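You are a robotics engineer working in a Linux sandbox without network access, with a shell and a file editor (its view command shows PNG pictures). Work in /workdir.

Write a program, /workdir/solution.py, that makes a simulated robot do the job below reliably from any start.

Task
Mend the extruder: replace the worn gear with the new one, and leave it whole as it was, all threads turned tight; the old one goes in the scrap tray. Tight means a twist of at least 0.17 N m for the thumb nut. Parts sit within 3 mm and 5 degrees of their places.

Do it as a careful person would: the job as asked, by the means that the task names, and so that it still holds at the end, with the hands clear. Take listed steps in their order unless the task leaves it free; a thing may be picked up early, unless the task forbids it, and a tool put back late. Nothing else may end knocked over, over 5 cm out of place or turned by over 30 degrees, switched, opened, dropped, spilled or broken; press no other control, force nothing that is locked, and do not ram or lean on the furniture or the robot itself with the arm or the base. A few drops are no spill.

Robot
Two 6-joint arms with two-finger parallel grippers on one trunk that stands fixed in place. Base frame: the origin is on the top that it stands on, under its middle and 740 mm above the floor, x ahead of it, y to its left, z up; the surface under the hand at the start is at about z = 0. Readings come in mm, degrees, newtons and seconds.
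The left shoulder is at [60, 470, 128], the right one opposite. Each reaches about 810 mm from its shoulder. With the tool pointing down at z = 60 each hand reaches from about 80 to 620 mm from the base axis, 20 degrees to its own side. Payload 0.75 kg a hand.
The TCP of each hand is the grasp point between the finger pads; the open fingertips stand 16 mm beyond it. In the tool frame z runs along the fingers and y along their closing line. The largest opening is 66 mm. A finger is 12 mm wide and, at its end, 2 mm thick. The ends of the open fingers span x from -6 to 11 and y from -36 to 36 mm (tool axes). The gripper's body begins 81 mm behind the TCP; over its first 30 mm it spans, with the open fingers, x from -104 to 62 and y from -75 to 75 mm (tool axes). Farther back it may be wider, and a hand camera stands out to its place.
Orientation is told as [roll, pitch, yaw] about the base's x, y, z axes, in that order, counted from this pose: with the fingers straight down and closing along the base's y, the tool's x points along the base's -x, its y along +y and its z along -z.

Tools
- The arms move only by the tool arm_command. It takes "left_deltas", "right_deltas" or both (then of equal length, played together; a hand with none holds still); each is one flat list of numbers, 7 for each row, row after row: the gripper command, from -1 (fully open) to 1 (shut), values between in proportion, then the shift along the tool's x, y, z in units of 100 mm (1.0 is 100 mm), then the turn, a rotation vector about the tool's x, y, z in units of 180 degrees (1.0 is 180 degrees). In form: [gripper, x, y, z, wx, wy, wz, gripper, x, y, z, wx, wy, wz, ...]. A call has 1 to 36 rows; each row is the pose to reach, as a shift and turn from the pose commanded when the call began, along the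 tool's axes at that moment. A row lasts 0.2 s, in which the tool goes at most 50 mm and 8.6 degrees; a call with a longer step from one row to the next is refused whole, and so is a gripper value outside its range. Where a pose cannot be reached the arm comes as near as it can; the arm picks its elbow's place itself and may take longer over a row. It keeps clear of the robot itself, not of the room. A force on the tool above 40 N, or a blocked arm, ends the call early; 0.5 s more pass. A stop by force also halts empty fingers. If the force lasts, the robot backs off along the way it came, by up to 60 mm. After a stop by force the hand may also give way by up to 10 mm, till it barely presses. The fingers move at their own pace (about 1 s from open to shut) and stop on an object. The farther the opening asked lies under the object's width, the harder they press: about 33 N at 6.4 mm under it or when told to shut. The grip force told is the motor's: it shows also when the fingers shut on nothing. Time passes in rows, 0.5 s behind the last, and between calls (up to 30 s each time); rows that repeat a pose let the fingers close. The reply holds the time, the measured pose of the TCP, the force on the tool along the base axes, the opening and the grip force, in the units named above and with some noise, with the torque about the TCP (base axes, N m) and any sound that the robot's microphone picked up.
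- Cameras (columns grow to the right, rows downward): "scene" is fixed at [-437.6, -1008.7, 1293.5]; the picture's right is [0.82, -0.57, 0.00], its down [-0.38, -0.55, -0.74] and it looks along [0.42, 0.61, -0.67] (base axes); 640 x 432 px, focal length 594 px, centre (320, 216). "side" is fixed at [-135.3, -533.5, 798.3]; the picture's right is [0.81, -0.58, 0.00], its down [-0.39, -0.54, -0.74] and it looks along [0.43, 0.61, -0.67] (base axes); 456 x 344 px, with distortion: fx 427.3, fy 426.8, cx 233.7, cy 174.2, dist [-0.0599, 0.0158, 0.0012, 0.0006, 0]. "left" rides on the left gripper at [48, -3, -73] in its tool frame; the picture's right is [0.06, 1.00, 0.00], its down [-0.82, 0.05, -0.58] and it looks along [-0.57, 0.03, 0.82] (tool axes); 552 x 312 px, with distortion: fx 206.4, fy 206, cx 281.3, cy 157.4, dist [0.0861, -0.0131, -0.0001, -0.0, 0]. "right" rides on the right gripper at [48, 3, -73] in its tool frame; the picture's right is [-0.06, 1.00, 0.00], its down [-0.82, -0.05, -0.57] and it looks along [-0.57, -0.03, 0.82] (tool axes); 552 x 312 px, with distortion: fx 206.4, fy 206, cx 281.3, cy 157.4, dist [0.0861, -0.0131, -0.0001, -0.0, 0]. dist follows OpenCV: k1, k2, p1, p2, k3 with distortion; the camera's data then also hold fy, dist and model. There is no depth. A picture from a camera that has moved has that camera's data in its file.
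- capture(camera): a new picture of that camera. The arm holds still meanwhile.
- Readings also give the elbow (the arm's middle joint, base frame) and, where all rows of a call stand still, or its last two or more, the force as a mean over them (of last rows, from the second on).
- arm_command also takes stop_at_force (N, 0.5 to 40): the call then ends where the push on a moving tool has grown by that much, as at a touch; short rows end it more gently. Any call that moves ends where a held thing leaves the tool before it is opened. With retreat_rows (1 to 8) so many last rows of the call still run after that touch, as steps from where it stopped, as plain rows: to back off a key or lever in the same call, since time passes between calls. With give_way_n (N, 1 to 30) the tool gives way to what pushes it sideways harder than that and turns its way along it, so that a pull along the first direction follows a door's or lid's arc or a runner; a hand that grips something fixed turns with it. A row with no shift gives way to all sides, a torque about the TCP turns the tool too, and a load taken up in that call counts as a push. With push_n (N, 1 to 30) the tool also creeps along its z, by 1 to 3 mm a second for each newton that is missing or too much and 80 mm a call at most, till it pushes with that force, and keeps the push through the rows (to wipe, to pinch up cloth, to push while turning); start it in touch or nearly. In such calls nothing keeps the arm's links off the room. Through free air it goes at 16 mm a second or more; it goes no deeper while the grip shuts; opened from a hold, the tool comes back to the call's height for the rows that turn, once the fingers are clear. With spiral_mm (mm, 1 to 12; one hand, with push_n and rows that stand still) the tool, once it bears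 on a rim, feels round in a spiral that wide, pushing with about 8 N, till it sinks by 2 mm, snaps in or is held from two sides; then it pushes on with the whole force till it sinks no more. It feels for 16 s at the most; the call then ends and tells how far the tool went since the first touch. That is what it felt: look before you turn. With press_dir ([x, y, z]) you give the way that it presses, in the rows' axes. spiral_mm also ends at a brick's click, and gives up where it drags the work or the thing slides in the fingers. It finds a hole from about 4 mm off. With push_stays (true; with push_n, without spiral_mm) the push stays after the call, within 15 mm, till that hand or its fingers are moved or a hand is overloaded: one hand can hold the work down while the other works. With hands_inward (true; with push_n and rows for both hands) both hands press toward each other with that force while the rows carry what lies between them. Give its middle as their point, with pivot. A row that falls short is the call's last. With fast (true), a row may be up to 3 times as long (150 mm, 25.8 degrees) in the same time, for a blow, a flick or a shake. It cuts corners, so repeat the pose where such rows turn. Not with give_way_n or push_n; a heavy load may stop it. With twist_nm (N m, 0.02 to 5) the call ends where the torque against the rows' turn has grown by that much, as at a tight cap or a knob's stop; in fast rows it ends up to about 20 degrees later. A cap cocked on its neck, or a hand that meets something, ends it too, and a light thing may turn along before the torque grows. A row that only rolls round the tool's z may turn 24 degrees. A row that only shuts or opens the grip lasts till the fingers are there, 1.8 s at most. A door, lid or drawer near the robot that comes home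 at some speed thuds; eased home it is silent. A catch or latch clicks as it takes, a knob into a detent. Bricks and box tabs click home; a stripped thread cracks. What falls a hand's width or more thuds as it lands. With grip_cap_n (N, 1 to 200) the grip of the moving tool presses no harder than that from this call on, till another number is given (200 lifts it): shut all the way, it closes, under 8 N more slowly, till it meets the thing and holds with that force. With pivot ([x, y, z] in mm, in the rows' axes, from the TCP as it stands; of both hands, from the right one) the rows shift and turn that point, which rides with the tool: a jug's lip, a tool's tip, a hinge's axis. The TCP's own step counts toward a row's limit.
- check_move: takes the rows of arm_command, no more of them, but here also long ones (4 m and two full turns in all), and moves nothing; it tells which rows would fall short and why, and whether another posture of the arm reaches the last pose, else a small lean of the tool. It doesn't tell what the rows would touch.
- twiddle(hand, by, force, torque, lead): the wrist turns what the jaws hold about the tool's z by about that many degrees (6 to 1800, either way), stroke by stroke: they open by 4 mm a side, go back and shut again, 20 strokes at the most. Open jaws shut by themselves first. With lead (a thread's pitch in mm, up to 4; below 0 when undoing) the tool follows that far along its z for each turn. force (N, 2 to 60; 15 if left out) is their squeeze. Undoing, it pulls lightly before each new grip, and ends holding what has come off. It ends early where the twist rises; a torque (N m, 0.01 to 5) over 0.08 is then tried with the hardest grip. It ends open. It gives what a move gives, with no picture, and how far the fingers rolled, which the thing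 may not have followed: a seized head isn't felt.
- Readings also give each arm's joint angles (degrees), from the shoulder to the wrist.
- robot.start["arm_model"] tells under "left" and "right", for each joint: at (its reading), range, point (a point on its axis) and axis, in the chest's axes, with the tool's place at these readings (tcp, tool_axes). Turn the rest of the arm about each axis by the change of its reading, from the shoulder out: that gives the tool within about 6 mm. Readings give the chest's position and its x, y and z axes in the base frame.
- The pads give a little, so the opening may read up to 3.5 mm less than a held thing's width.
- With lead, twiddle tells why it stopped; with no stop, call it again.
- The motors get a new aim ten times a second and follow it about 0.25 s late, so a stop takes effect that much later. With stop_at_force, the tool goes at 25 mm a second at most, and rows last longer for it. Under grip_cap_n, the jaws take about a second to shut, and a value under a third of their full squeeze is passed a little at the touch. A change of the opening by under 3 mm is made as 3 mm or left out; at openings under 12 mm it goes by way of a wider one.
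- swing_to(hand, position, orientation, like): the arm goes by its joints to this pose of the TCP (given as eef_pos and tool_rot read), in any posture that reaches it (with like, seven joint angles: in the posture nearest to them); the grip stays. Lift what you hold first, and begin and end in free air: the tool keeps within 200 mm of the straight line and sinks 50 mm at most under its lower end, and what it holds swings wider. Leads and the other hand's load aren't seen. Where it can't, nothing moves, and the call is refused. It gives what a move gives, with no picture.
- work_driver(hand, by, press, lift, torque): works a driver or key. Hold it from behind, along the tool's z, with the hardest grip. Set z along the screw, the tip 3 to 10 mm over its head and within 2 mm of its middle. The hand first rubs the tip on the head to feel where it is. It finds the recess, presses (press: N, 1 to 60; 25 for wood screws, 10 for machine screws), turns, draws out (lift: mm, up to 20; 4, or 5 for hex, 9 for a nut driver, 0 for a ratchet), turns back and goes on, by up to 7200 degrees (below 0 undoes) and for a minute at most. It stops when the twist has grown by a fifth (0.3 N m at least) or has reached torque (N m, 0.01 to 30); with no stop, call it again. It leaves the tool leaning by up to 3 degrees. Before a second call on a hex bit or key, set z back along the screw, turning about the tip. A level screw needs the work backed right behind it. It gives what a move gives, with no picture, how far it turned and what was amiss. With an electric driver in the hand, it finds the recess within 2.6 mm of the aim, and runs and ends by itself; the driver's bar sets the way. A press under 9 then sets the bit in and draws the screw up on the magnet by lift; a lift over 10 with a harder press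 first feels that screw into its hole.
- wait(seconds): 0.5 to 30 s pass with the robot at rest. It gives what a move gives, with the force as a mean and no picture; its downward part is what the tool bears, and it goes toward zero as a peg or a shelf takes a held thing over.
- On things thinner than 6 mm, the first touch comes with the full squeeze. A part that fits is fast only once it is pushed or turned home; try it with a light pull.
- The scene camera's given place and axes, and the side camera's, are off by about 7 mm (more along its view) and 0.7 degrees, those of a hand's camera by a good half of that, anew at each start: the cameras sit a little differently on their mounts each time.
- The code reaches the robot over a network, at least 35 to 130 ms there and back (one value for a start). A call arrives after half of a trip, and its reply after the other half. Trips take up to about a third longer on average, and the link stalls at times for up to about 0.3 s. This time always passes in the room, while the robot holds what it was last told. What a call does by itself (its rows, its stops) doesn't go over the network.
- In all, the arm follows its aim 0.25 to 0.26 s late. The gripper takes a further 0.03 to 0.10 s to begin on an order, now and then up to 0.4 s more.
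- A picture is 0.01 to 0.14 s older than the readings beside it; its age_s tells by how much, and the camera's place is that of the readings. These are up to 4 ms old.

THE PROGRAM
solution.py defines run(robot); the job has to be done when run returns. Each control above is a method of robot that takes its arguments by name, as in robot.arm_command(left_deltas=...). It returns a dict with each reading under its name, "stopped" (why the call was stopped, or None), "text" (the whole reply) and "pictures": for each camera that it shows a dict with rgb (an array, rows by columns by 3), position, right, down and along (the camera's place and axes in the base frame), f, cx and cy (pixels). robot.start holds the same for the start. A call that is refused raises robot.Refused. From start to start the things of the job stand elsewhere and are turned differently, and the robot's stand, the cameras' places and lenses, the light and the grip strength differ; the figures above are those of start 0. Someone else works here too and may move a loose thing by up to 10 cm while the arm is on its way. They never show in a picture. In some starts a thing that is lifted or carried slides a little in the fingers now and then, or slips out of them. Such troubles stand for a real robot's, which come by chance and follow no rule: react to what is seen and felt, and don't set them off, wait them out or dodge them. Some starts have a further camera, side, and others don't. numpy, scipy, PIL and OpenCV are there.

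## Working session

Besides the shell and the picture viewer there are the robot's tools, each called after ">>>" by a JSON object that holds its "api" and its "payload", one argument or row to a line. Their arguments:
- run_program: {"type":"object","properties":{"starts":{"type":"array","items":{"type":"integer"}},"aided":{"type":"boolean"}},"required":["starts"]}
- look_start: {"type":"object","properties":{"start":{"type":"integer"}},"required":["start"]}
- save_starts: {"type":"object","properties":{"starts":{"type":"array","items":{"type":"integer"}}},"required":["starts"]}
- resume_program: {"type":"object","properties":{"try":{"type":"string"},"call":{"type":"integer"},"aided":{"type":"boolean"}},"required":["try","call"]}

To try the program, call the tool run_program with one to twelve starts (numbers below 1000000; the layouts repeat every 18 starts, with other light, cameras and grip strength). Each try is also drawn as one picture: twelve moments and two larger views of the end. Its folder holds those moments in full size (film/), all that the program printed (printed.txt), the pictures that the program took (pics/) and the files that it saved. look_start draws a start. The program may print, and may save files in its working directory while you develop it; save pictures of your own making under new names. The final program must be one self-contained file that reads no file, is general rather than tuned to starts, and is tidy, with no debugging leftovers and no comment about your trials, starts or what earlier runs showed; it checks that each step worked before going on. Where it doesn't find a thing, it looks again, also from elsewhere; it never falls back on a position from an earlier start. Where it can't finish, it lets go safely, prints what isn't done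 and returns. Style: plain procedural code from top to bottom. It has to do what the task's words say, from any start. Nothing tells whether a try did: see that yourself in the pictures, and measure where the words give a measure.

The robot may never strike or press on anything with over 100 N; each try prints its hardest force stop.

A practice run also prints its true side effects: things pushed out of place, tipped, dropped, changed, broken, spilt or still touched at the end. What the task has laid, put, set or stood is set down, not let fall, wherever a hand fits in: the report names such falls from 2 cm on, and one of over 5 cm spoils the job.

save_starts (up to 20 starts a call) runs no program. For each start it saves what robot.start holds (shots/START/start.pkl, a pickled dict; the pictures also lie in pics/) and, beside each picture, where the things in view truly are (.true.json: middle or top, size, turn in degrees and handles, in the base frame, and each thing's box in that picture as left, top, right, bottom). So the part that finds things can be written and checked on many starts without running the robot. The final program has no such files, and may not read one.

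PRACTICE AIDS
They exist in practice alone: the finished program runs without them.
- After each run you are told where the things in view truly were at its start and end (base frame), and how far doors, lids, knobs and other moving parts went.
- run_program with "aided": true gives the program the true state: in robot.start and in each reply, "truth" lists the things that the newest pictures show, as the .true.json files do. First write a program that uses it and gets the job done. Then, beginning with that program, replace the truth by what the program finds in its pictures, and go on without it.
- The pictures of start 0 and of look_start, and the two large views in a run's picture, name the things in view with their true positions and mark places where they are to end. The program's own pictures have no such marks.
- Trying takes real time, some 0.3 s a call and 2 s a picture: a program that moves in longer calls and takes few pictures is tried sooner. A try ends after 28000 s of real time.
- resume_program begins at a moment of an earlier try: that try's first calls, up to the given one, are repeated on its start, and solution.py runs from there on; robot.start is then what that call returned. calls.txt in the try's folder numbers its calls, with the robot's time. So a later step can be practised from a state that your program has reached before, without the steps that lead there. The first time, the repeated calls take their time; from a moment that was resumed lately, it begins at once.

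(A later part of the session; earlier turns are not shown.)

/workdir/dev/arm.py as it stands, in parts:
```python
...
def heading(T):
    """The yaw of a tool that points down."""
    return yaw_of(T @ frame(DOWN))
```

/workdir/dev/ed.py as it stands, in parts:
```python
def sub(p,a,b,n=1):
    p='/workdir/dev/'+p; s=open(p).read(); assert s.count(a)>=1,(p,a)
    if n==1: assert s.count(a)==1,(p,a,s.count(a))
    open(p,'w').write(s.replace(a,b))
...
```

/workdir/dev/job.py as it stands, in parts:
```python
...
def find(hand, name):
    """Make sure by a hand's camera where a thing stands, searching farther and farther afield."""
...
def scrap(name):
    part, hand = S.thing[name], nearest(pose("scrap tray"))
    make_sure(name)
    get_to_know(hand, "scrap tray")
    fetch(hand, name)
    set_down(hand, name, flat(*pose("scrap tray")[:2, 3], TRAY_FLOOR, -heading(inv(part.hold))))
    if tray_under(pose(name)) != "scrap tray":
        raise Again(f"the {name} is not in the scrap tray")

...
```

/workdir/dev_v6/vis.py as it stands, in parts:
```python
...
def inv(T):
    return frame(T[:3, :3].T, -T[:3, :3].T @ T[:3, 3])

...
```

```bash
cd /workdir; awk '/== put_on_lever/{p=1} p{print} /== put_on_cover/{exit}' runs/046_start119/log.txt | cut -c1-150 | grep -v "^   at" | sed -n '14,75p'
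```

```text
699.1 l [-153.9  -93.7    0.4] F [-0.2 -3.5 -0.5] Mz 0.02 q6 -36 w 51.2   
700.8 l [-157.8  -92.3   17.7] F [ 0.3 -0.9 -8.3] Mz 0.03 q6 -36 w 51.2   
  v93 cover ok good 0.95 n 191 sur 1.5 d [-0.  -0.1 -3.8 -0.1 -1.6  0.1]
   hold [-0.1 -0.1  3.8] [ 0.1 -1.6 -0.1]
702.4 l [-158.9  -91.6   39.6] F [-0.4 -0.3 -7.6] Mz 0.05 q6 -36 w 51.2   
707.5 l [-13.6  -3.6 134.9] F [-0.4  0.6 -1.1] Mz -0.02 q6 -2 w 0.0  stopped in row 20 (left hand): the held thing left the tool; the commanded pose i
!! the cover slipped out of the fingers
== again_707 707.5
708.5 l [-13.8  -3.5 135. ] F [-0.2  2.5 -0.9] Mz -0.02 q6 -2 w 12.0   
709.6 l [-13.9  -3.4 135. ] F [ 0.   1.8 -1.5] Mz 0.01 q6 -2 w 37.0   
710.6 r [ 339.8 -143.6  251.2] F [-2.2 -1.3 -2. ] Mz -0.03 q6 36 w 54.8   
713.8 l [-31.5 -34.6 164.8] F [ 1.8 -4.6 -5.1] Mz -0.05 q6 71 w 37.0   
  v94 extruder ok good 0.82 n 89 sur 1.2 d [ 0.3  0.1  0.9  0.  -0.  -0. ]
  v94 cover NO good 0.14 n 8 sur 0.6 d [ -0.1   0.  -12.8   0.1   0.3   0. ]
   play [0. 0. 0.] [0. 0. 0.]
   patch 0.5230611129467135 [150. 105.  14.]
717.4 l [-86.6 -80.4 128.6] F [  3.5 -14.2   1.2] Mz -0.01 q6 132 w 37.0   
718.5 l [-87.5 -80.4 114.4] F [ 1.6 -7.6  2.7] Mz -0.06 q6 133 w 37.0   
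  v95 extruder ok good 0.65 n 140 sur 1.2 d [ 0.2  0.6 -0.3  0.   0.1 -0. ]
  v95 extruder ok good 0.66 n 142 sur 0.8 d [ 0.3  0.7 -0.5  0.   0.1 -0. ]
720.7 l [-91.5 -80.6 117.6] F [-0.3  0.4 -6.8] Mz 0.02 q6 133 w 37.0   
721.9 l [-90.8 -80.7 127.8] F [ 0.2 -2.9 -6.7] Mz 0.01 q6 133 w 37.0   
727.7 l [-115.5  -43.4  129.8] F [  3.6 -13.1   2.2] Mz 0.02 q6 -51 w 37.0   
729.0 l [-114.1  -43.3  100.2] F [ 1.  -1.7  4.3] Mz -0.01 q6 -51 w 37.0   
  v96 extruder ok good 0.78 n 176 sur 2.5 d [ 0.7 -0.3 -1.1  0.   0.1  0. ]
731.2 l [-119.4  -42.4  114.5] F [ 0.3 -1.  -6.8] Mz 0.0 q6 -51 w 37.0   
732.4 l [-118.   -42.2  129.2] F [-0.7 -0.4 -6.8] Mz 0.0 q6 -51 w 37.0   
736.0 l [-121.5  -70.1  129.4] F [  3.5 -12.2   0.9] Mz -0.02 q6 43 w 37.0   
737.4 l [-121.3  -70.7  100.5] F [-0.2  0.1  4.1] Mz 0.0 q6 43 w 37.0   
  v97 extruder ok good 0.66 n 115 sur 1.2 d [ 0.5 -0.1  0.3 -0.  -0.1 -0. ]
  v97 extruder ok good 0.63 n 111 sur 0.6 d [ 0.7 -0.   0.3 -0.  -0.  -0.1]
   fits [(19648, 15), (19640, 14), (19634, 14), (19614, 13), (19553, 166), (19546, 165), (19546, 165), (19525, 166), (15891, 165), (15880, 165)]
   lies 0.9229057130771291 [135.6  76.9   4.1] tilt 15.042282984937508
751.7 l [-125.3  -69.8  115.4] F [-0.2  0.1 -7. ] Mz 0.0 q6 44 w 37.0   
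752.8 l [-124.7  -70.1  128.3] F [ 1.  -1.  -6.8] Mz 0.0 q6 44 w 37.0   
755.8 l [-269.4  122.7  243.3] F [ 1.2 -0.7 -6.6] Mz -0.03 q6 35 w 37.0   
   makeshift left (50, 0, 3, 36) lean 9.999999999999998 slant 5.120624326298852
760.4 l [ -45.1 -115.1  150.1] F [-1.3 14.3 -4.9] Mz -0.02 q6 71 w 53.0   
762.2 l [ -42.  -117.    68.2] F [-0.2 -2.   4.4] Mz 0.02 q6 73 w 53.0   
  v98 snap ok good 0.00 n 0 sur 0.0 d [0. 0. 0. 0. 0. 0.]
   refit 0.9790776322946106 [-0.5  0.5]
763.5 l [ -42.2 -115.9   58.8] F [-0.6 -0.6  4.3] Mz 0.03 q6 73 w 53.0   
764.7 l [ -41.9 -115.5   49.8] F [ 0.2 -0.8  3.2] Mz 0.07 q6 73 w 53.0   
765.8 l [ -40.8 -114.4   39.8] F [ 0.5 -2.1  4.4] Mz 0.01 q6 73 w 53.0   
767.0 l [ -41.  -114.6   30.2] F [ 0.4 -1.9  4.4] Mz -0.01 q6 73 w 53.0   
768.1 l [ -42.  -113.2   28.4] F [ 0.7 -3.3  3.7] Mz 0.05 q6 73 w 53.0   
  v99 snap ok good 0.00 n 0 sur 0.0 d [0. 0. 0. 0. 0. 0.]
   refit 0.9536485443741682 [0.5 0.5]
769.5 l [ -41.6 -112.3   18.7] F [ 0.6 -2.3  5.2] Mz 0.04 q6 74 w 53.0   
770.7 l [ -41.3 -111.8   14.6] F [-0.4 -0.7  5. ] Mz 0.0 q6 73 w 53.0   
771.8 l [ -40.7 -112.2    6.4] F [-0.3 -2.   4.3] Mz 0.02 q6 73 w 53.0   
773.0 l [ -41.1 -111.7    3.3] F [ 0.1 -2.2  4.7] Mz 0.05 q6 73 w 53.0   
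   miss [ 0.5  0.1 -0.5 -0.1 -0.2 -0.1]
  v100 snap ok good 0.00 n 0 sur 0.0 d [0. 0. 0. 0. 0. 0.]
774.0 l [ -40.7 -110.8    3.3] F [0.5 0.5 1. ] Mz 0.05 q6 73 w 53.0   
775.1 l [ -39.6 -111.2    3.3] F [-0.5 -4.5  2.5] Mz -0.04 q6 73 w 34.0   
777.5 l [ -45.5 -108.7   21.3] F [ 0.5  0.7 -7.6] Mz -0.01 q6 73 w 34.0   
   spot cover [147.5 190. ] wrist 102.64597536373867 clear [30.] cost 211.74673929990345
782.5 l [ -42.6 -108.7  112.8] F [-0.1 -0.4 -7.3] Mz -0.02 q6 72 w 34.0   
787.1 l [-179.2  -30.7   36.9] F [  4.1 -10.3  -2.5] Mz -0.1 q6 88 w 34.0   
788.5 l [-177.6  -30.9   21.5] F [ 1.1 -1.4  4.6] Mz -0.11 q6 86 w 34.0   
789.7 l [-178.5  -29.7   12.5] F [-0.1 -1.6  4.7] Mz -0.03 q6 86 w 34.0   
```

```bash
cd /workdir; grep -n "stalled\|^== \|!!" runs/046_start119/log.txt | cut -c1-100; n=$(grep -n "stalled" runs/046_start119/log.txt | sed -n 2p | cut -d: -f1); sed -n "$((n-34)),$((n+14))p" runs/046_start119/log.txt | cut -c1-150
```

```text
23:== survey_ 44.7
54:== take_off_knob 81.0
175:== take_off_nutA 222.7
331:== take_off_nutB 406.4
364:== take_off_cover 445.6
404:== take_off_lever 495.6
441:== scrap_worngear 543.3
497:   stalled [ 0.8 -0.5 19.6]
511:== put_on_newgear 611.4
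597:== put_on_lever 684.5
616:!! the cover slipped out of the fingers
617:== again_707 707.5
767:   stalled [ 0.5  0.9 14. ]
778:!! the cover doesn't go down to its seat
779:== again_907 907.5
833:== put_on_cover 943.9
1008:== put_on_nutA 1131.1
1204:== put_on_nutB 1345.9
1264:== put_on_knob 1397.0
1266:== clear_hands_ 1402.3
873.4 l [-10.2  -0.  101.5] F [  5.6 -11.1   1.9] Mz 0.02 q6 0 w 51.2   
874.6 l [-10.3   0.1 101.8] F [ 2.2 -4.2 -1.4] Mz 0.0 q6 0 w 51.2   
875.7 l [ -8.8  -0.3 102. ] F [ 3.  -6.9 -1. ] Mz 0.0 q6 0 w 51.2   
876.9 l [ -8.9  -0.4 102.1] F [  5.4 -13.    1. ] Mz -0.01 q6 0 w 51.2   
878.0 l [-11.2  -0.3 102.4] F [ 3.5 -8.8 -1.5] Mz 0.02 q6 1 w 51.2   
879.2 l [-10.3  -0.2 102.4] F [ 3.6 -8.7 -0.2] Mz 0.02 q6 1 w 51.2   
  v112 cover ok good 0.95 n 190 sur 0.4 d [ 0.1 -0.  -0.3 -0.2 -0.   0. ]
   hold [-0.1 -0.   0.3] [ 0.2 -0.  -0. ]
  v112 extruder ok good 0.59 n 30 sur 0.8 d [-0.1 -0.1  0.4 -0.  -0.   0. ]
  v112 extruder ok good 0.69 n 38 sur 0.6 d [-0.7 -1.1  0.1  0.   0.   1.5]
880.8 l [ -8.6   1.6 101.8] F [ 2.2 -4.7  1.5] Mz 0.0 q6 1 w 51.2   
   at [ 1.   1.6 21.7]
882.0 l [ -9.2   1.1 100.7] F [ 1.9 -5.1  2. ] Mz -0.05 q6 2 w 51.2   
   at [ 0.4  1.  20.6]
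883.1 l [-9.9  0.8 98.4] F [ 2.  -6.2  3.3] Mz -0.03 q6 2 w 51.2   
   at [-0.3  0.8 18.4]
884.3 l [-9.7  1.2 97.1] F [ 2.3 -3.6  6.7] Mz -0.04 q6 2 w 51.2   
   at [-0.1  1.1 17. ]
885.4 l [-9.7  1.2 97.1] F [0.4 0.9 5.2] Mz -0.03 q6 2 w 51.2   
   at [-0.1  1.1 17. ]
886.6 l [-8.8  1.  96.6] F [ 3.4 -4.5  6.3] Mz -0.04 q6 2 w 51.2   
   at [ 0.8  1.  16.5]
887.8 l [-8.9  1.  95. ] F [ 5.4 -8.3  5.3] Mz -0.04 q6 2 w 51.2   
   at [ 0.7  1.  14.9]
888.9 l [-9.2  1.  94.6] F [ 4.5 -4.   6. ] Mz -0.09 q6 2 w 51.2   
   at [ 0.3  1.  14.5]
890.1 l [-9.3  1.  94.5] F [2.6 0.  5.3] Mz -0.08 q6 2 w 51.2   
   at [ 0.3  0.9 14.4]
891.3 l [-9.3  1.  94.5] F [ 4.1 -2.1  7.3] Mz -0.08 q6 2 w 51.2   
   at [ 0.3  0.9 14.4]
892.4 l [-9.2  1.  94.4] F [ 4.6 -3.2  6.5] Mz -0.14 q6 2 w 51.2   
   at [ 0.4  0.9 14.2]
893.6 l [-9.1  1.  94.2] F [ 4.2 -1.7  6.9] Mz -0.14 q6 2 w 51.2   
   at [ 0.5  0.9 14. ]
   stalled [ 0.5  0.9 14. ]
  v113 snap ok good 0.00 n 0 sur 0.0 d [0. 0. 0. 0. 0. 0.]
896.4 l [-8.3  0.9 88.5] F [-0.5  1.1 -1.4] Mz 0.02 q6 2 w 51.2 {'push_n': 6, 'spiral_mm': 3} stopped in row 8 (left hand): it sank and bears again, o
897.4 l [-8.3  0.9 88.5] F [0.  0.3 0.6] Mz 0.0 q6 2 w 51.2   
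899.5 l [-7.9  1.2 87.7] F [ 2.9 -6.   8.4] Mz -0.07 q6 2 w 51.2 {'push_n': 4}  
900.5 l [-8.   1.3 88.1] F [-1.6  5.6 -1.7] Mz -0.07 q6 2 w 51.2   
902.7 l [-7.7  1.5 87.5] F [-1.7  5.  11.4] Mz -0.07 q6 2 w 51.2 {'push_n': 8}  
903.6 l [-7.5  1.6 87.7] F [-0.9  3.1 -1.2] Mz -0.04 q6 2 w 51.2   
   seat [2.1 1.6 7.6]
905.8 l [-7.   1.3 96.6] F [ 0.1  1.1 -9. ] Mz 0.02 q6 2 w 51.2   
907.5 l [ -4.1   0.8 109.5] F [ 1.1 -1.  -7. ] Mz 0.03 q6 2 w 51.2   
!! the cover doesn't go down to its seat
== again_907 907.5
908.5 l [ -7.1  -0.8 119.5] F [ 0.9 -1.  -7.8] Mz 0.03 q6 2 w 51.2   
  v114 cover ok good 0.93 n 186 sur 5.0 d [ 0.7 -0.   0.3 -0.1  9.9 -0.1]
```

>>> {"api": "run_program", "payload": {
  "starts": [121,122,123,124,125,126,127,128,129,130,131,132]
}}

```text
start 121: the program ran to its end; ended at 1242 s after 859 calls; force stops 0; side effects: none; picture: runs/047_start121/film.png
truly, at the start (base frame, mm): extruder middle [322.0, 142.0, 50.0], turned -122.0 degrees; new gear middle [309.0, 405.0, 15.0], turned -112.0 degrees; idler lever middle [294.0, 120.0, 73.0], turned -122.0 degrees; extruder cover middle [328.0, 151.0, 83.0], turned -122.0 degrees; thumb nut middle [358.0, 198.0, 93.0], turned -122.0 degrees; thumb nut middle [313.0, 98.0, 92.0], turned -122.0 degrees; feed knob middle [336.0, 163.0, 99.0], turned -122.0 degrees; worn gear middle [319.0, 136.0, 68.0], turned -122.0 degrees; extruder tray top [221.0, -150.0, 4.0], turned -91.0 degrees; scrap tray middle [221.0, -150.0, 8.0], turned -91.0 degrees; extruder leaflet middle [545.0, 170.0, 133.0], turned -87.0 degrees; extruder spares tray middle [309.0, 405.0, 8.0], turned -112.0 degrees
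truly, at the end (base frame, mm): extruder middle [323.0, 140.0, 50.0], turned -124.0 degrees; new gear middle [319.0, 134.0, 68.0], turned 140.0 degrees; idler lever middle [295.0, 119.0, 73.0], turned -124.0 degrees; extruder cover middle [330.0, 149.0, 83.0], turned -124.0 degrees; thumb nut middle [360.0, 195.0, 92.0], turned 26.0 degrees; thumb nut middle [313.0, 97.0, 92.0], turned -36.0 degrees; feed knob middle [337.0, 161.0, 99.0], turned -124.0 degrees; worn gear middle [219.0, -147.0, 15.0], turned 15.0 degrees; extruder tray top [221.0, -150.0, 4.0], turned -91.0 degrees; extruder spares tray middle [309.0, 405.0, 8.0], turned -112.0 degrees; scrap tray middle [221.0, -150.0, 8.0], turned -91.0 degrees; extruder leaflet middle [545.0, 170.0, 133.0], turned -87.0 degrees

start 122: the program ran to its end; ended at 1258 s after 900 calls; force stops 0; side effects: none; picture: runs/047_start122/film.png
truly, at the start (base frame, mm): extruder middle [304.0, -51.0, 50.0], turned -78.0 degrees; new gear middle [339.0, 281.0, 15.0], turned -79.0 degrees; idler lever middle [300.0, -86.0, 73.0], turned -78.0 degrees; extruder cover middle [302.0, -40.0, 83.0], turned -78.0 degrees; thumb nut middle [290.0, 14.0, 93.0], turned -78.0 degrees; thumb nut middle [329.0, -88.0, 92.0], turned -78.0 degrees; feed knob middle [299.0, -26.0, 99.0], turned -78.0 degrees; worn gear middle [306.0, -57.0, 68.0], turned -78.0 degrees; extruder tray top [429.0, -296.0, 4.0], turned -57.0 degrees; extruder leaflet middle [553.0, 64.0, 133.0], turned -91.0 degrees; scrap tray middle [429.0, -296.0, 8.0], turned -57.0 degrees; extruder spares tray middle [339.0, 281.0, 8.0], turned -79.0 degrees
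truly, at the end (base frame, mm): extruder middle [305.0, -49.0, 50.0], turned -79.0 degrees; new gear middle [306.0, -56.0, 68.0], turned -114.0 degrees; idler lever middle [300.0, -84.0, 73.0], turned -79.0 degrees; extruder cover middle [303.0, -37.0, 83.0], turned -79.0 degrees; thumb nut middle [292.0, 15.0, 92.0], turned -34.0 degrees; thumb nut middle [328.0, -87.0, 92.0], turned -65.0 degrees; feed knob middle [300.0, -25.0, 99.0], turned -80.0 degrees; worn gear middle [428.0, -295.0, 15.0], turned 179.0 degrees; extruder tray top [429.0, -296.0, 4.0], turned -57.0 degrees; extruder spares tray middle [339.0, 281.0, 8.0], turned -79.0 degrees; scrap tray middle [429.0, -296.0, 8.0], turned -57.0 degrees; extruder leaflet middle [553.0, 64.0, 133.0], turned -91.0 degrees

start 123: the program ran to its end; ended at 1229 s after 847 calls; force stops 0; side effects: none; picture: runs/047_start123/film.png
truly, at the start (base frame, mm): extruder middle [312.0, 22.0, 50.0], turned -85.0 degrees; new gear middle [348.0, 362.0, 15.0], turned -128.0 degrees; idler lever middle [303.0, -13.0, 73.0], turned -85.0 degrees; extruder cover middle [311.0, 33.0, 83.0], turned -85.0 degrees; thumb nut middle [306.0, 87.0, 93.0], turned -85.0 degrees; thumb nut middle [332.0, -19.0, 92.0], turned -85.0 degrees; feed knob middle [310.0, 47.0, 99.0], turned -85.0 degrees; worn gear middle [313.0, 15.0, 68.0], turned -85.0 degrees; extruder tray top [445.0, -275.0, 4.0], turned -103.0 degrees; scrap tray middle [445.0, -275.0, 8.0], turned -103.0 degrees; extruder leaflet middle [588.0, 148.0, 133.0], turned -91.0 degrees; extruder spares tray middle [348.0, 362.0, 8.0], turned -128.0 degrees
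truly, at the end (base frame, mm): extruder middle [313.0, 18.0, 50.0], turned -88.0 degrees; new gear middle [314.0, 11.0, 68.0], turned 164.0 degrees; idler lever middle [303.0, -16.0, 73.0], turned -88.0 degrees; extruder cover middle [313.0, 28.0, 83.0], turned -87.0 degrees; thumb nut middle [311.0, 84.0, 92.0], turned -49.0 degrees; thumb nut middle [331.0, -24.0, 92.0], turned -81.0 degrees; feed knob middle [312.0, 43.0, 99.0], turned -86.0 degrees; worn gear middle [442.0, -276.0, 15.0], turned -180.0 degrees; extruder tray top [445.0, -275.0, 4.0], turned -103.0 degrees; extruder spares tray middle [348.0, 362.0, 8.0], turned -128.0 degrees; scrap tray middle [445.0, -275.0, 8.0], turned -103.0 degrees; extruder leaflet middle [588.0, 148.0, 133.0], turned -91.0 degrees

start 124: the program ran to its end; ended at 1140 s after 774 calls; force stops 0; side effects: none; picture: runs/047_start124/film.png
truly, at the start (base frame, mm): extruder middle [209.0, 209.0, 50.0], turned -85.0 degrees; new gear middle [409.0, 466.0, 15.0], turned -92.0 degrees; idler lever middle [199.0, 175.0, 73.0], turned -85.0 degrees; extruder cover middle [208.0, 220.0, 83.0], turned -85.0 degrees; thumb nut middle [203.0, 275.0, 93.0], turned -85.0 degrees; thumb nut middle [228.0, 168.0, 92.0], turned -85.0 degrees; feed knob middle [207.0, 234.0, 99.0], turned -85.0 degrees; worn gear middle [209.0, 202.0, 68.0], turned -85.0 degrees; extruder tray top [258.0, -94.0, 4.0], turned -68.0 degrees; extruder spares tray middle [409.0, 466.0, 8.0], turned -92.0 degrees; spool stand leaflet middle [525.0, -815.0, 173.0], turned -90.0 degrees; scrap tray middle [258.0, -94.0, 8.0], turned -68.0 degrees
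truly, at the end (base frame, mm): extruder middle [209.0, 209.0, 50.0], turned -85.0 degrees; new gear middle [210.0, 202.0, 68.0], turned 178.0 degrees; idler lever middle [200.0, 174.0, 73.0], turned -85.0 degrees; extruder cover middle [209.0, 220.0, 83.0], turned -85.0 degrees; thumb nut middle [204.0, 274.0, 92.0], turned -30.0 degrees; thumb nut middle [228.0, 168.0, 92.0], turned 79.0 degrees; feed knob middle [207.0, 234.0, 99.0], turned -86.0 degrees; worn gear middle [258.0, -97.0, 15.0], turned -162.0 degrees; extruder tray top [258.0, -94.0, 4.0], turned -68.0 degrees; extruder spares tray middle [409.0, 466.0, 8.0], turned -92.0 degrees; scrap tray middle [258.0, -94.0, 8.0], turned -68.0 degrees; extruder leaflet middle [515.0, 63.0, 133.0], turned -92.0 degrees

start 125: the program ran to its end; ended at 1266 s after 911 calls; force stops 0; side effects: none; picture: runs/047_start125/film.png
truly, at the start (base frame, mm): extruder middle [302.0, 88.0, 50.0], turned -155.0 degrees; new gear middle [385.0, 397.0, 15.0], turned -121.0 degrees; idler lever middle [267.0, 85.0, 73.0], turned -155.0 degrees; extruder cover middle [312.0, 93.0, 83.0], turned -155.0 degrees; thumb nut middle [362.0, 116.0, 93.0], turned -155.0 degrees; thumb nut middle [271.0, 56.0, 92.0], turned -155.0 degrees; feed knob middle [325.0, 99.0, 99.0], turned -155.0 degrees; worn gear middle [296.0, 85.0, 68.0], turned -155.0 degrees; extruder tray top [280.0, -179.0, 4.0], turned -116.0 degrees; scrap tray middle [280.0, -179.0, 8.0], turned -116.0 degrees; extruder spares tray middle [385.0, 397.0, 8.0], turned -121.0 degrees; extruder leaflet middle [552.0, 45.0, 133.0], turned -95.0 degrees
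truly, at the end (base frame, mm): extruder middle [299.0, 94.0, 50.0], turned -155.0 degrees; new gear middle [293.0, 92.0, 68.0], turned -84.0 degrees; idler lever middle [263.0, 90.0, 73.0], turned -155.0 degrees; extruder cover middle [309.0, 98.0, 83.0], turned -155.0 degrees; thumb nut middle [358.0, 122.0, 92.0], turned 170.0 degrees; thumb nut middle [268.0, 62.0, 92.0], turned -99.0 degrees; feed knob middle [321.0, 105.0, 99.0], turned -155.0 degrees; worn gear middle [282.0, -180.0, 15.0], turned -1.0 degrees; extruder tray top [280.0, -179.0, 4.0], turned -116.0 degrees; extruder spares tray middle [385.0, 397.0, 8.0], turned -121.0 degrees; scrap tray middle [280.0, -179.0, 8.0], turned -116.0 degrees; extruder leaflet middle [552.0, 45.0, 133.0], turned -95.0 degrees

start 126: the program ran to its end; ended at 1159 s after 843 calls; force stops 0; side effects: none; picture: runs/047_start126/film.png
truly, at the start (base frame, mm): extruder middle [242.0, 126.0, 50.0], turned -50.0 degrees; new gear middle [309.0, 370.0, 15.0], turned -112.0 degrees; idler lever middle [254.0, 93.0, 73.0], turned -50.0 degrees; extruder cover middle [235.0, 135.0, 83.0], turned -50.0 degrees; thumb nut middle [200.0, 177.0, 93.0], turned -50.0 degrees; thumb nut middle [281.0, 104.0, 92.0], turned -50.0 degrees; feed knob middle [226.0, 146.0, 99.0], turned -50.0 degrees; worn gear middle [246.0, 121.0, 68.0], turned -50.0 degrees; extruder tray top [404.0, -216.0, 4.0], turned -99.0 degrees; extruder spares tray middle [309.0, 370.0, 8.0], turned -112.0 degrees; scrap tray middle [404.0, -216.0, 8.0], turned -99.0 degrees; extruder leaflet middle [579.0, 141.0, 133.0], turned -95.0 degrees
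truly, at the end (base frame, mm): extruder middle [242.0, 127.0, 50.0], turned -50.0 degrees; new gear middle [246.0, 121.0, 68.0], turned -147.0 degrees; idler lever middle [254.0, 93.0, 73.0], turned -50.0 degrees; extruder cover middle [234.0, 135.0, 83.0], turned -51.0 degrees; thumb nut middle [200.0, 178.0, 92.0], turned -161.0 degrees; thumb nut middle [281.0, 105.0, 92.0], turned -64.0 degrees; feed knob middle [226.0, 146.0, 99.0], turned -51.0 degrees; extruder tray top [404.0, -216.0, 4.0], turned -99.0 degrees; extruder spares tray middle [309.0, 370.0, 8.0], turned -112.0 degrees; scrap tray middle [404.0, -216.0, 8.0], turned -99.0 degrees; extruder leaflet middle [579.0, 141.0, 133.0], turned -95.0 degrees

start 127: the program ran to its end; ended at 1129 s after 835 calls; force stops 0; side effects: none; picture: runs/047_start127/film.png
truly, at the start (base frame, mm): extruder middle [205.0, 118.0, 50.0], turned -139.0 degrees; new gear middle [329.0, 481.0, 15.0], turned -115.0 degrees; idler lever middle [172.0, 105.0, 73.0], turned -139.0 degrees; extruder cover middle [213.0, 126.0, 83.0], turned -139.0 degrees; thumb nut middle [254.0, 162.0, 93.0], turned -139.0 degrees; thumb nut middle [184.0, 79.0, 92.0], turned -139.0 degrees; feed knob middle [223.0, 135.0, 99.0], turned -139.0 degrees; worn gear middle [199.0, 114.0, 68.0], turned -139.0 degrees; extruder tray top [292.0, -132.0, 4.0], turned -75.0 degrees; scrap tray middle [292.0, -132.0, 8.0], turned -75.0 degrees; extruder leaflet middle [531.0, 38.0, 133.0], turned -93.0 degrees; extruder spares tray middle [329.0, 481.0, 8.0], turned -115.0 degrees
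truly, at the end (base frame, mm): extruder middle [203.0, 121.0, 50.0], turned -139.0 degrees; new gear middle [198.0, 116.0, 68.0], turned 102.0 degrees; idler lever middle [170.0, 108.0, 73.0], turned -139.0 degrees; extruder cover middle [212.0, 128.0, 83.0], turned -139.0 degrees; thumb nut middle [253.0, 164.0, 92.0], turned -161.0 degrees; thumb nut middle [182.0, 81.0, 92.0], turned -16.0 degrees; feed knob middle [222.0, 137.0, 99.0], turned -139.0 degrees; worn gear middle [292.0, -130.0, 15.0], turned -89.0 degrees; extruder tray top [292.0, -132.0, 4.0], turned -75.0 degrees; extruder spares tray middle [329.0, 481.0, 8.0], turned -115.0 degrees; scrap tray middle [292.0, -132.0, 8.0], turned -75.0 degrees; extruder leaflet middle [531.0, 38.0, 133.0], turned -93.0 degrees

start 128: the program ran to its end; ended at 1261 s after 920 calls; force stops 0; side effects: none; picture: runs/047_start128/film.png
truly, at the start (base frame, mm): extruder middle [359.0, 84.0, 50.0], turned -85.0 degrees; new gear middle [266.0, 397.0, 15.0], turned -112.0 degrees; idler lever middle [351.0, 49.0, 73.0], turned -85.0 degrees; extruder cover middle [358.0, 95.0, 83.0], turned -85.0 degrees; thumb nut middle [353.0, 149.0, 93.0], turned -85.0 degrees; thumb nut middle [379.0, 43.0, 92.0], turned -85.0 degrees; feed knob middle [357.0, 109.0, 99.0], turned -85.0 degrees; worn gear middle [360.0, 77.0, 68.0], turned -85.0 degrees; scrap tray middle [271.0, -186.0, 8.0], turned -55.0 degrees; extruder spares tray middle [266.0, 397.0, 8.0], turned -112.0 degrees; extruder leaflet middle [610.0, 78.0, 133.0], turned -87.0 degrees
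truly, at the end (base frame, mm): extruder middle [359.0, 83.0, 50.0], turned -87.0 degrees; new gear middle [359.0, 76.0, 68.0], turned 165.0 degrees; idler lever middle [349.0, 49.0, 73.0], turned -86.0 degrees; extruder cover middle [358.0, 93.0, 83.0], turned -86.0 degrees; thumb nut middle [355.0, 149.0, 92.0], turned -122.0 degrees; thumb nut middle [377.0, 42.0, 92.0], turned 55.0 degrees; feed knob middle [357.0, 108.0, 99.0], turned -86.0 degrees; worn gear middle [270.0, -187.0, 15.0], turned -104.0 degrees; extruder tray top [271.0, -186.0, 4.0], turned -55.0 degrees; extruder spares tray middle [266.0, 397.0, 8.0], turned -112.0 degrees; scrap tray middle [271.0, -186.0, 8.0], turned -55.0 degrees

start 129: the program ran to its end; ended at 1179 s after 810 calls; force stops 0; side effects: none; picture: runs/047_start129/film.png
truly, at the start (base frame, mm): extruder middle [220.0, 105.0, 50.0], turned -51.0 degrees; new gear middle [391.0, 348.0, 15.0], turned -91.0 degrees; idler lever middle [232.0, 72.0, 73.0], turned -51.0 degrees; extruder cover middle [213.0, 114.0, 83.0], turned -51.0 degrees; thumb nut middle [179.0, 156.0, 93.0], turned -51.0 degrees; thumb nut middle [259.0, 83.0, 92.0], turned -51.0 degrees; feed knob middle [205.0, 125.0, 99.0], turned -51.0 degrees; worn gear middle [225.0, 100.0, 68.0], turned -51.0 degrees; extruder tray top [249.0, -209.0, 4.0], turned -64.0 degrees; extruder leaflet middle [510.0, -35.0, 133.0], turned -91.0 degrees; scrap tray middle [249.0, -209.0, 8.0], turned -64.0 degrees; extruder spares tray middle [391.0, 348.0, 8.0], turned -91.0 degrees
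truly, at the end (base frame, mm): extruder middle [221.0, 107.0, 50.0], turned -50.0 degrees; new gear middle [225.0, 102.0, 68.0], turned -121.0 degrees; idler lever middle [233.0, 73.0, 73.0], turned -50.0 degrees; extruder cover middle [213.0, 115.0, 83.0], turned -50.0 degrees; thumb nut middle [178.0, 157.0, 92.0], turned -155.0 degrees; thumb nut middle [260.0, 85.0, 92.0], turned -45.0 degrees; feed knob middle [205.0, 126.0, 99.0], turned -50.0 degrees; worn gear middle [247.0, -209.0, 15.0], turned -75.0 degrees; extruder tray top [249.0, -209.0, 4.0], turned -64.0 degrees; scrap tray middle [249.0, -209.0, 8.0], turned -64.0 degrees; extruder spares tray middle [391.0, 348.0, 8.0], turned -91.0 degrees; extruder leaflet middle [510.0, -35.0, 133.0], turned -91.0 degrees

start 130: the program ran to its end; ended at 1300 s after 947 calls; force stops 0; side effects: none; picture: runs/047_start130/film.png
truly, at the start (base frame, mm): extruder middle [310.0, 65.0, 50.0], turned -103.0 degrees; new gear middle [292.0, 386.0, 15.0], turned -89.0 degrees; idler lever middle [291.0, 35.0, 73.0], turned -103.0 degrees; extruder cover middle [313.0, 75.0, 83.0], turned -103.0 degrees; thumb nut middle [325.0, 129.0, 93.0], turned -103.0 degrees; thumb nut middle [317.0, 20.0, 92.0], turned -103.0 degrees; feed knob middle [316.0, 89.0, 99.0], turned -103.0 degrees; worn gear middle [309.0, 58.0, 68.0], turned -103.0 degrees; extruder tray top [434.0, -207.0, 4.0], turned -65.0 degrees; scrap tray middle [434.0, -207.0, 8.0], turned -65.0 degrees; extruder leaflet middle [605.0, 193.0, 133.0], turned -91.0 degrees; extruder spares tray middle [292.0, 386.0, 8.0], turned -89.0 degrees
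truly, at the end (base frame, mm): extruder middle [306.0, 67.0, 50.0], turned -110.0 degrees; new gear middle [304.0, 60.0, 68.0], turned 179.0 degrees; idler lever middle [284.0, 40.0, 73.0], turned -110.0 degrees; extruder cover middle [310.0, 77.0, 83.0], turned -110.0 degrees; thumb nut middle [328.0, 129.0, 92.0], turned -102.0 degrees; thumb nut middle [307.0, 22.0, 92.0], turned 15.0 degrees; feed knob middle [314.0, 90.0, 99.0], turned -114.0 degrees; worn gear middle [434.0, -208.0, 15.0], turned -136.0 degrees; extruder tray top [434.0, -207.0, 4.0], turned -65.0 degrees; extruder spares tray middle [292.0, 386.0, 8.0], turned -89.0 degrees; scrap tray middle [434.0, -207.0, 8.0], turned -65.0 degrees; extruder leaflet middle [605.0, 193.0, 133.0], turned -91.0 degrees

start 131: the program ran to its end; ended at 1195 s after 843 calls; force stops 0; side effects: none; picture: runs/047_start131/film.png
truly, at the start (base frame, mm): extruder middle [263.0, 50.0, 50.0], turned -132.0 degrees; new gear middle [278.0, 418.0, 15.0], turned -90.0 degrees; idler lever middle [231.0, 33.0, 73.0], turned -132.0 degrees; extruder cover middle [270.0, 58.0, 83.0], turned -132.0 degrees; thumb nut middle [307.0, 99.0, 93.0], turned -132.0 degrees; thumb nut middle [246.0, 8.0, 92.0], turned -132.0 degrees; feed knob middle [279.0, 69.0, 99.0], turned -132.0 degrees; worn gear middle [258.0, 45.0, 68.0], turned -132.0 degrees; extruder tray top [283.0, -226.0, 4.0], turned -75.0 degrees; scrap tray middle [283.0, -226.0, 8.0], turned -75.0 degrees; extruder leaflet middle [526.0, 47.0, 133.0], turned -87.0 degrees; extruder spares tray middle [278.0, 418.0, 8.0], turned -90.0 degrees
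truly, at the end (base frame, mm): extruder middle [260.0, 50.0, 50.0], turned -134.0 degrees; new gear middle [256.0, 45.0, 68.0], turned 156.0 degrees; idler lever middle [229.0, 34.0, 73.0], turned -133.0 degrees; extruder cover middle [268.0, 58.0, 83.0], turned -134.0 degrees; thumb nut middle [306.0, 98.0, 92.0], turned -153.0 degrees; thumb nut middle [243.0, 9.0, 92.0], turned -98.0 degrees; feed knob middle [277.0, 69.0, 99.0], turned -133.0 degrees; worn gear middle [280.0, -226.0, 15.0], turned 180.0 degrees; extruder tray top [283.0, -226.0, 4.0], turned -75.0 degrees; extruder spares tray middle [278.0, 418.0, 8.0], turned -90.0 degrees; scrap tray middle [283.0, -226.0, 8.0], turned -75.0 degrees; extruder leaflet middle [526.0, 47.0, 133.0], turned -87.0 degrees

start 132: the program ran to its end; ended at 1130 s after 788 calls; force stops 0; side effects: none; picture: runs/047_start132/film.png
truly, at the start (base frame, mm): extruder middle [305.0, 138.0, 50.0], turned -51.0 degrees; new gear middle [293.0, 402.0, 15.0], turned -88.0 degrees; idler lever middle [316.0, 104.0, 73.0], turned -51.0 degrees; extruder cover middle [298.0, 146.0, 83.0], turned -51.0 degrees; thumb nut middle [264.0, 189.0, 93.0], turned -51.0 degrees; thumb nut middle [344.0, 115.0, 92.0], turned -51.0 degrees; feed knob middle [289.0, 157.0, 99.0], turned -51.0 degrees; worn gear middle [309.0, 132.0, 68.0], turned -51.0 degrees; extruder tray top [303.0, -190.0, 4.0], turned -115.0 degrees; extruder spares tray middle [293.0, 402.0, 8.0], turned -88.0 degrees; extruder leaflet middle [565.0, 146.0, 133.0], turned -94.0 degrees; scrap tray middle [303.0, -190.0, 8.0], turned -115.0 degrees; spool stand leaflet middle [575.0, -865.0, 173.0], turned -90.0 degrees
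truly, at the end (base frame, mm): extruder middle [305.0, 138.0, 50.0], turned -51.0 degrees; new gear middle [309.0, 133.0, 68.0], turned -123.0 degrees; idler lever middle [317.0, 105.0, 73.0], turned -51.0 degrees; extruder cover middle [298.0, 146.0, 83.0], turned -51.0 degrees; thumb nut middle [263.0, 190.0, 92.0], turned 177.0 degrees; thumb nut middle [343.0, 116.0, 92.0], turned 134.0 degrees; feed knob middle [289.0, 158.0, 99.0], turned -52.0 degrees; worn gear middle [302.0, -187.0, 15.0], turned -162.0 degrees; extruder tray top [303.0, -190.0, 4.0], turned -115.0 degrees; extruder spares tray middle [293.0, 402.0, 8.0], turned -88.0 degrees; scrap tray middle [303.0, -190.0, 8.0], turned -115.0 degrees; extruder leaflet middle [565.0, 146.0, 133.0], turned -94.0 degrees
```

```bash
cd /workdir/dev; for d in ../runs/047_start*; do echo "${d##*_}: $(grep '!!' $d/log.txt | tr '\n' ';')"; done; cat ../runs/047_start*/printed.txt
```

```text
start121: 
start122: 
start123: 
start124: 
start125: 
start126: 
start127: 
start128: !! the worn gear is not where it was;
start129: 
start130: 
start131: 
start132: 
```

View /workdir/runs/047_start126/film.png

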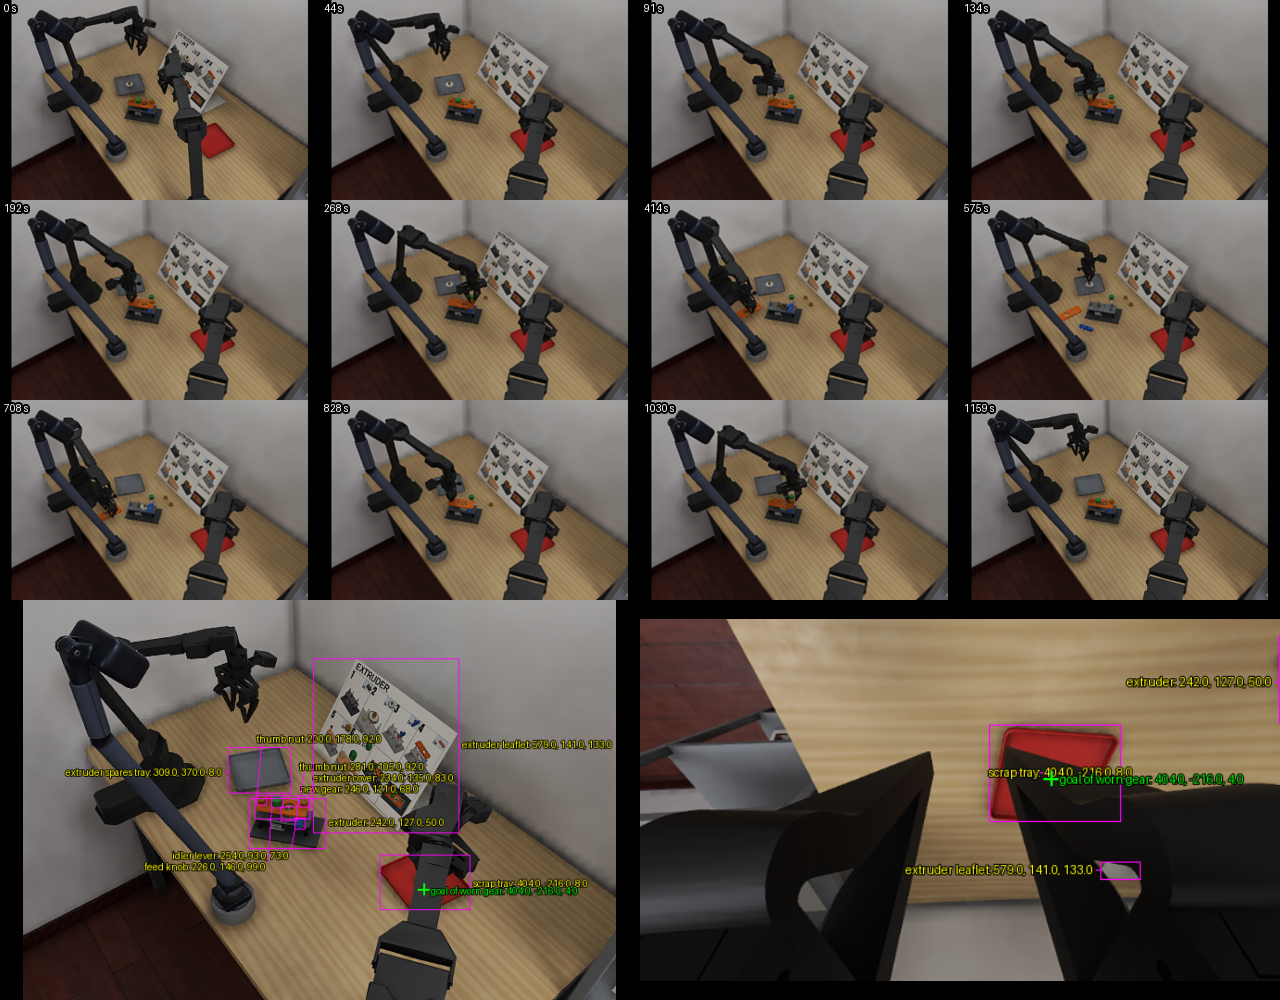

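```bash
cd /workdir; awk '/== take_off_lever/{p=1} p{print} /== scrap_worngear/{exit}' runs/047_start126/log.txt | cut -c1-130 | tail -8; ls runs/047_start126/film | tr '\n' ' '
```

```text
549.7 r [362.1 -98.3  17.7] F [0.1 0.4 3.6] Mz -0.05 q6 37 w 12.1   
551.3 r [362.4 -97.   11.1] F [ 2.5  0.7 -0.4] Mz -0.07 q6 37 w 12.1 {'stop_at_force': 3} stopped in row 5 (right hand): the force
   down [ 401.7 -214.4    4. ] -0.05145661468796714
552.4 r [362.  -99.4  11.2] F [-4.7 -3.  -1.1] Mz 0.04 q6 37 w 30.2   
554.6 r [362.2 -99.5  56.1] F [ 0.2  1.3 -7. ] Mz 0.0 q6 37 w 30.2   
555.8 r [ 362.7 -100.1   64.2] F [ 0.2  1.1 -7.9] Mz 0.04 q6 37 w 30.2   
  v75 worn gear ok good 0.81 n 57 sur 1.0 d [ 1.1  1.9 -0.8  0.9 -0.8 -0. ]
== scrap_worngear 555.8
00_0s.png 01_44s.png 02_91s.png 03_134s.png 04_192s.png 05_268s.png 06_414s.png 07_575s.png 08_708s.png 09_828s.png 10_1030s.png 11_1159s.png 
```

```bash
cd /workdir/dev; cat > e1.py <<'E'
from ed import *
sub('job.py',"""-heading(inv(part.hold))))
    if tray_under""","""-heading(inv(part.hold))))
    find(hand, "scrap tray")
    if tray_under""")
E
python3 e1.py; python3 final.py; cp ../solution.py ../final_v9.py; rm -rf ../dev_v9; mkdir ../dev_v9; cp vis.py kin.py parts.py find.py world.py lying.py arm.py hooks.py job.py ../dev_v9; head -40 ../solution.py; grep -n "open(\|pickle\|truth\|print(" ../solution.py
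```

```text
unused [] dups []
long []
1890 lines
"""Replace the extruder's worn gear.

The fixed cameras show roughly where things stand; the hand cameras then fit edge models of them, which also corrects
the arms' readings. Knob, thumb nuts, cover and lever are taken off and laid aside, the worn gear goes into the scrap
tray, and the new gear and the other parts are put on in reverse order. A step that fails is tried anew, and a part
that was moved or has fallen is searched for and righted. Units: mm, degrees, N and N m, in the base frame.
"""
from types import SimpleNamespace

import cv2
import numpy as np
from scipy.ndimage import gaussian_filter1d
from scipy.spatial.transform import Rotation as Rot


# ---------------------------------------------------------------- frames

def frame(R=None, p=(0, 0, 0)):
    T = np.eye(4)
    T[:3, :3] = np.eye(3) if R is None else R
    T[:3, 3] = p
    return T


def spin(w):
    return Rot.from_rotvec(np.asarray(w, float), degrees=True).as_matrix()


def turn_of(R):
    return Rot.from_matrix(R[:3, :3]).as_rotvec(degrees=True)


def flat(x, y, z, yaw=0.0):
    return frame(spin([0, 0, yaw]), [x, y, z])


def raised(T, mm):
    return frame(p=[0, 0, mm]) @ T


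1886:            print(f"Stopped because {trouble}. Not done:", ", ".join(words for words, *_ in plan[k:]))
1889:        print("Not done: the hands are not clear")
```

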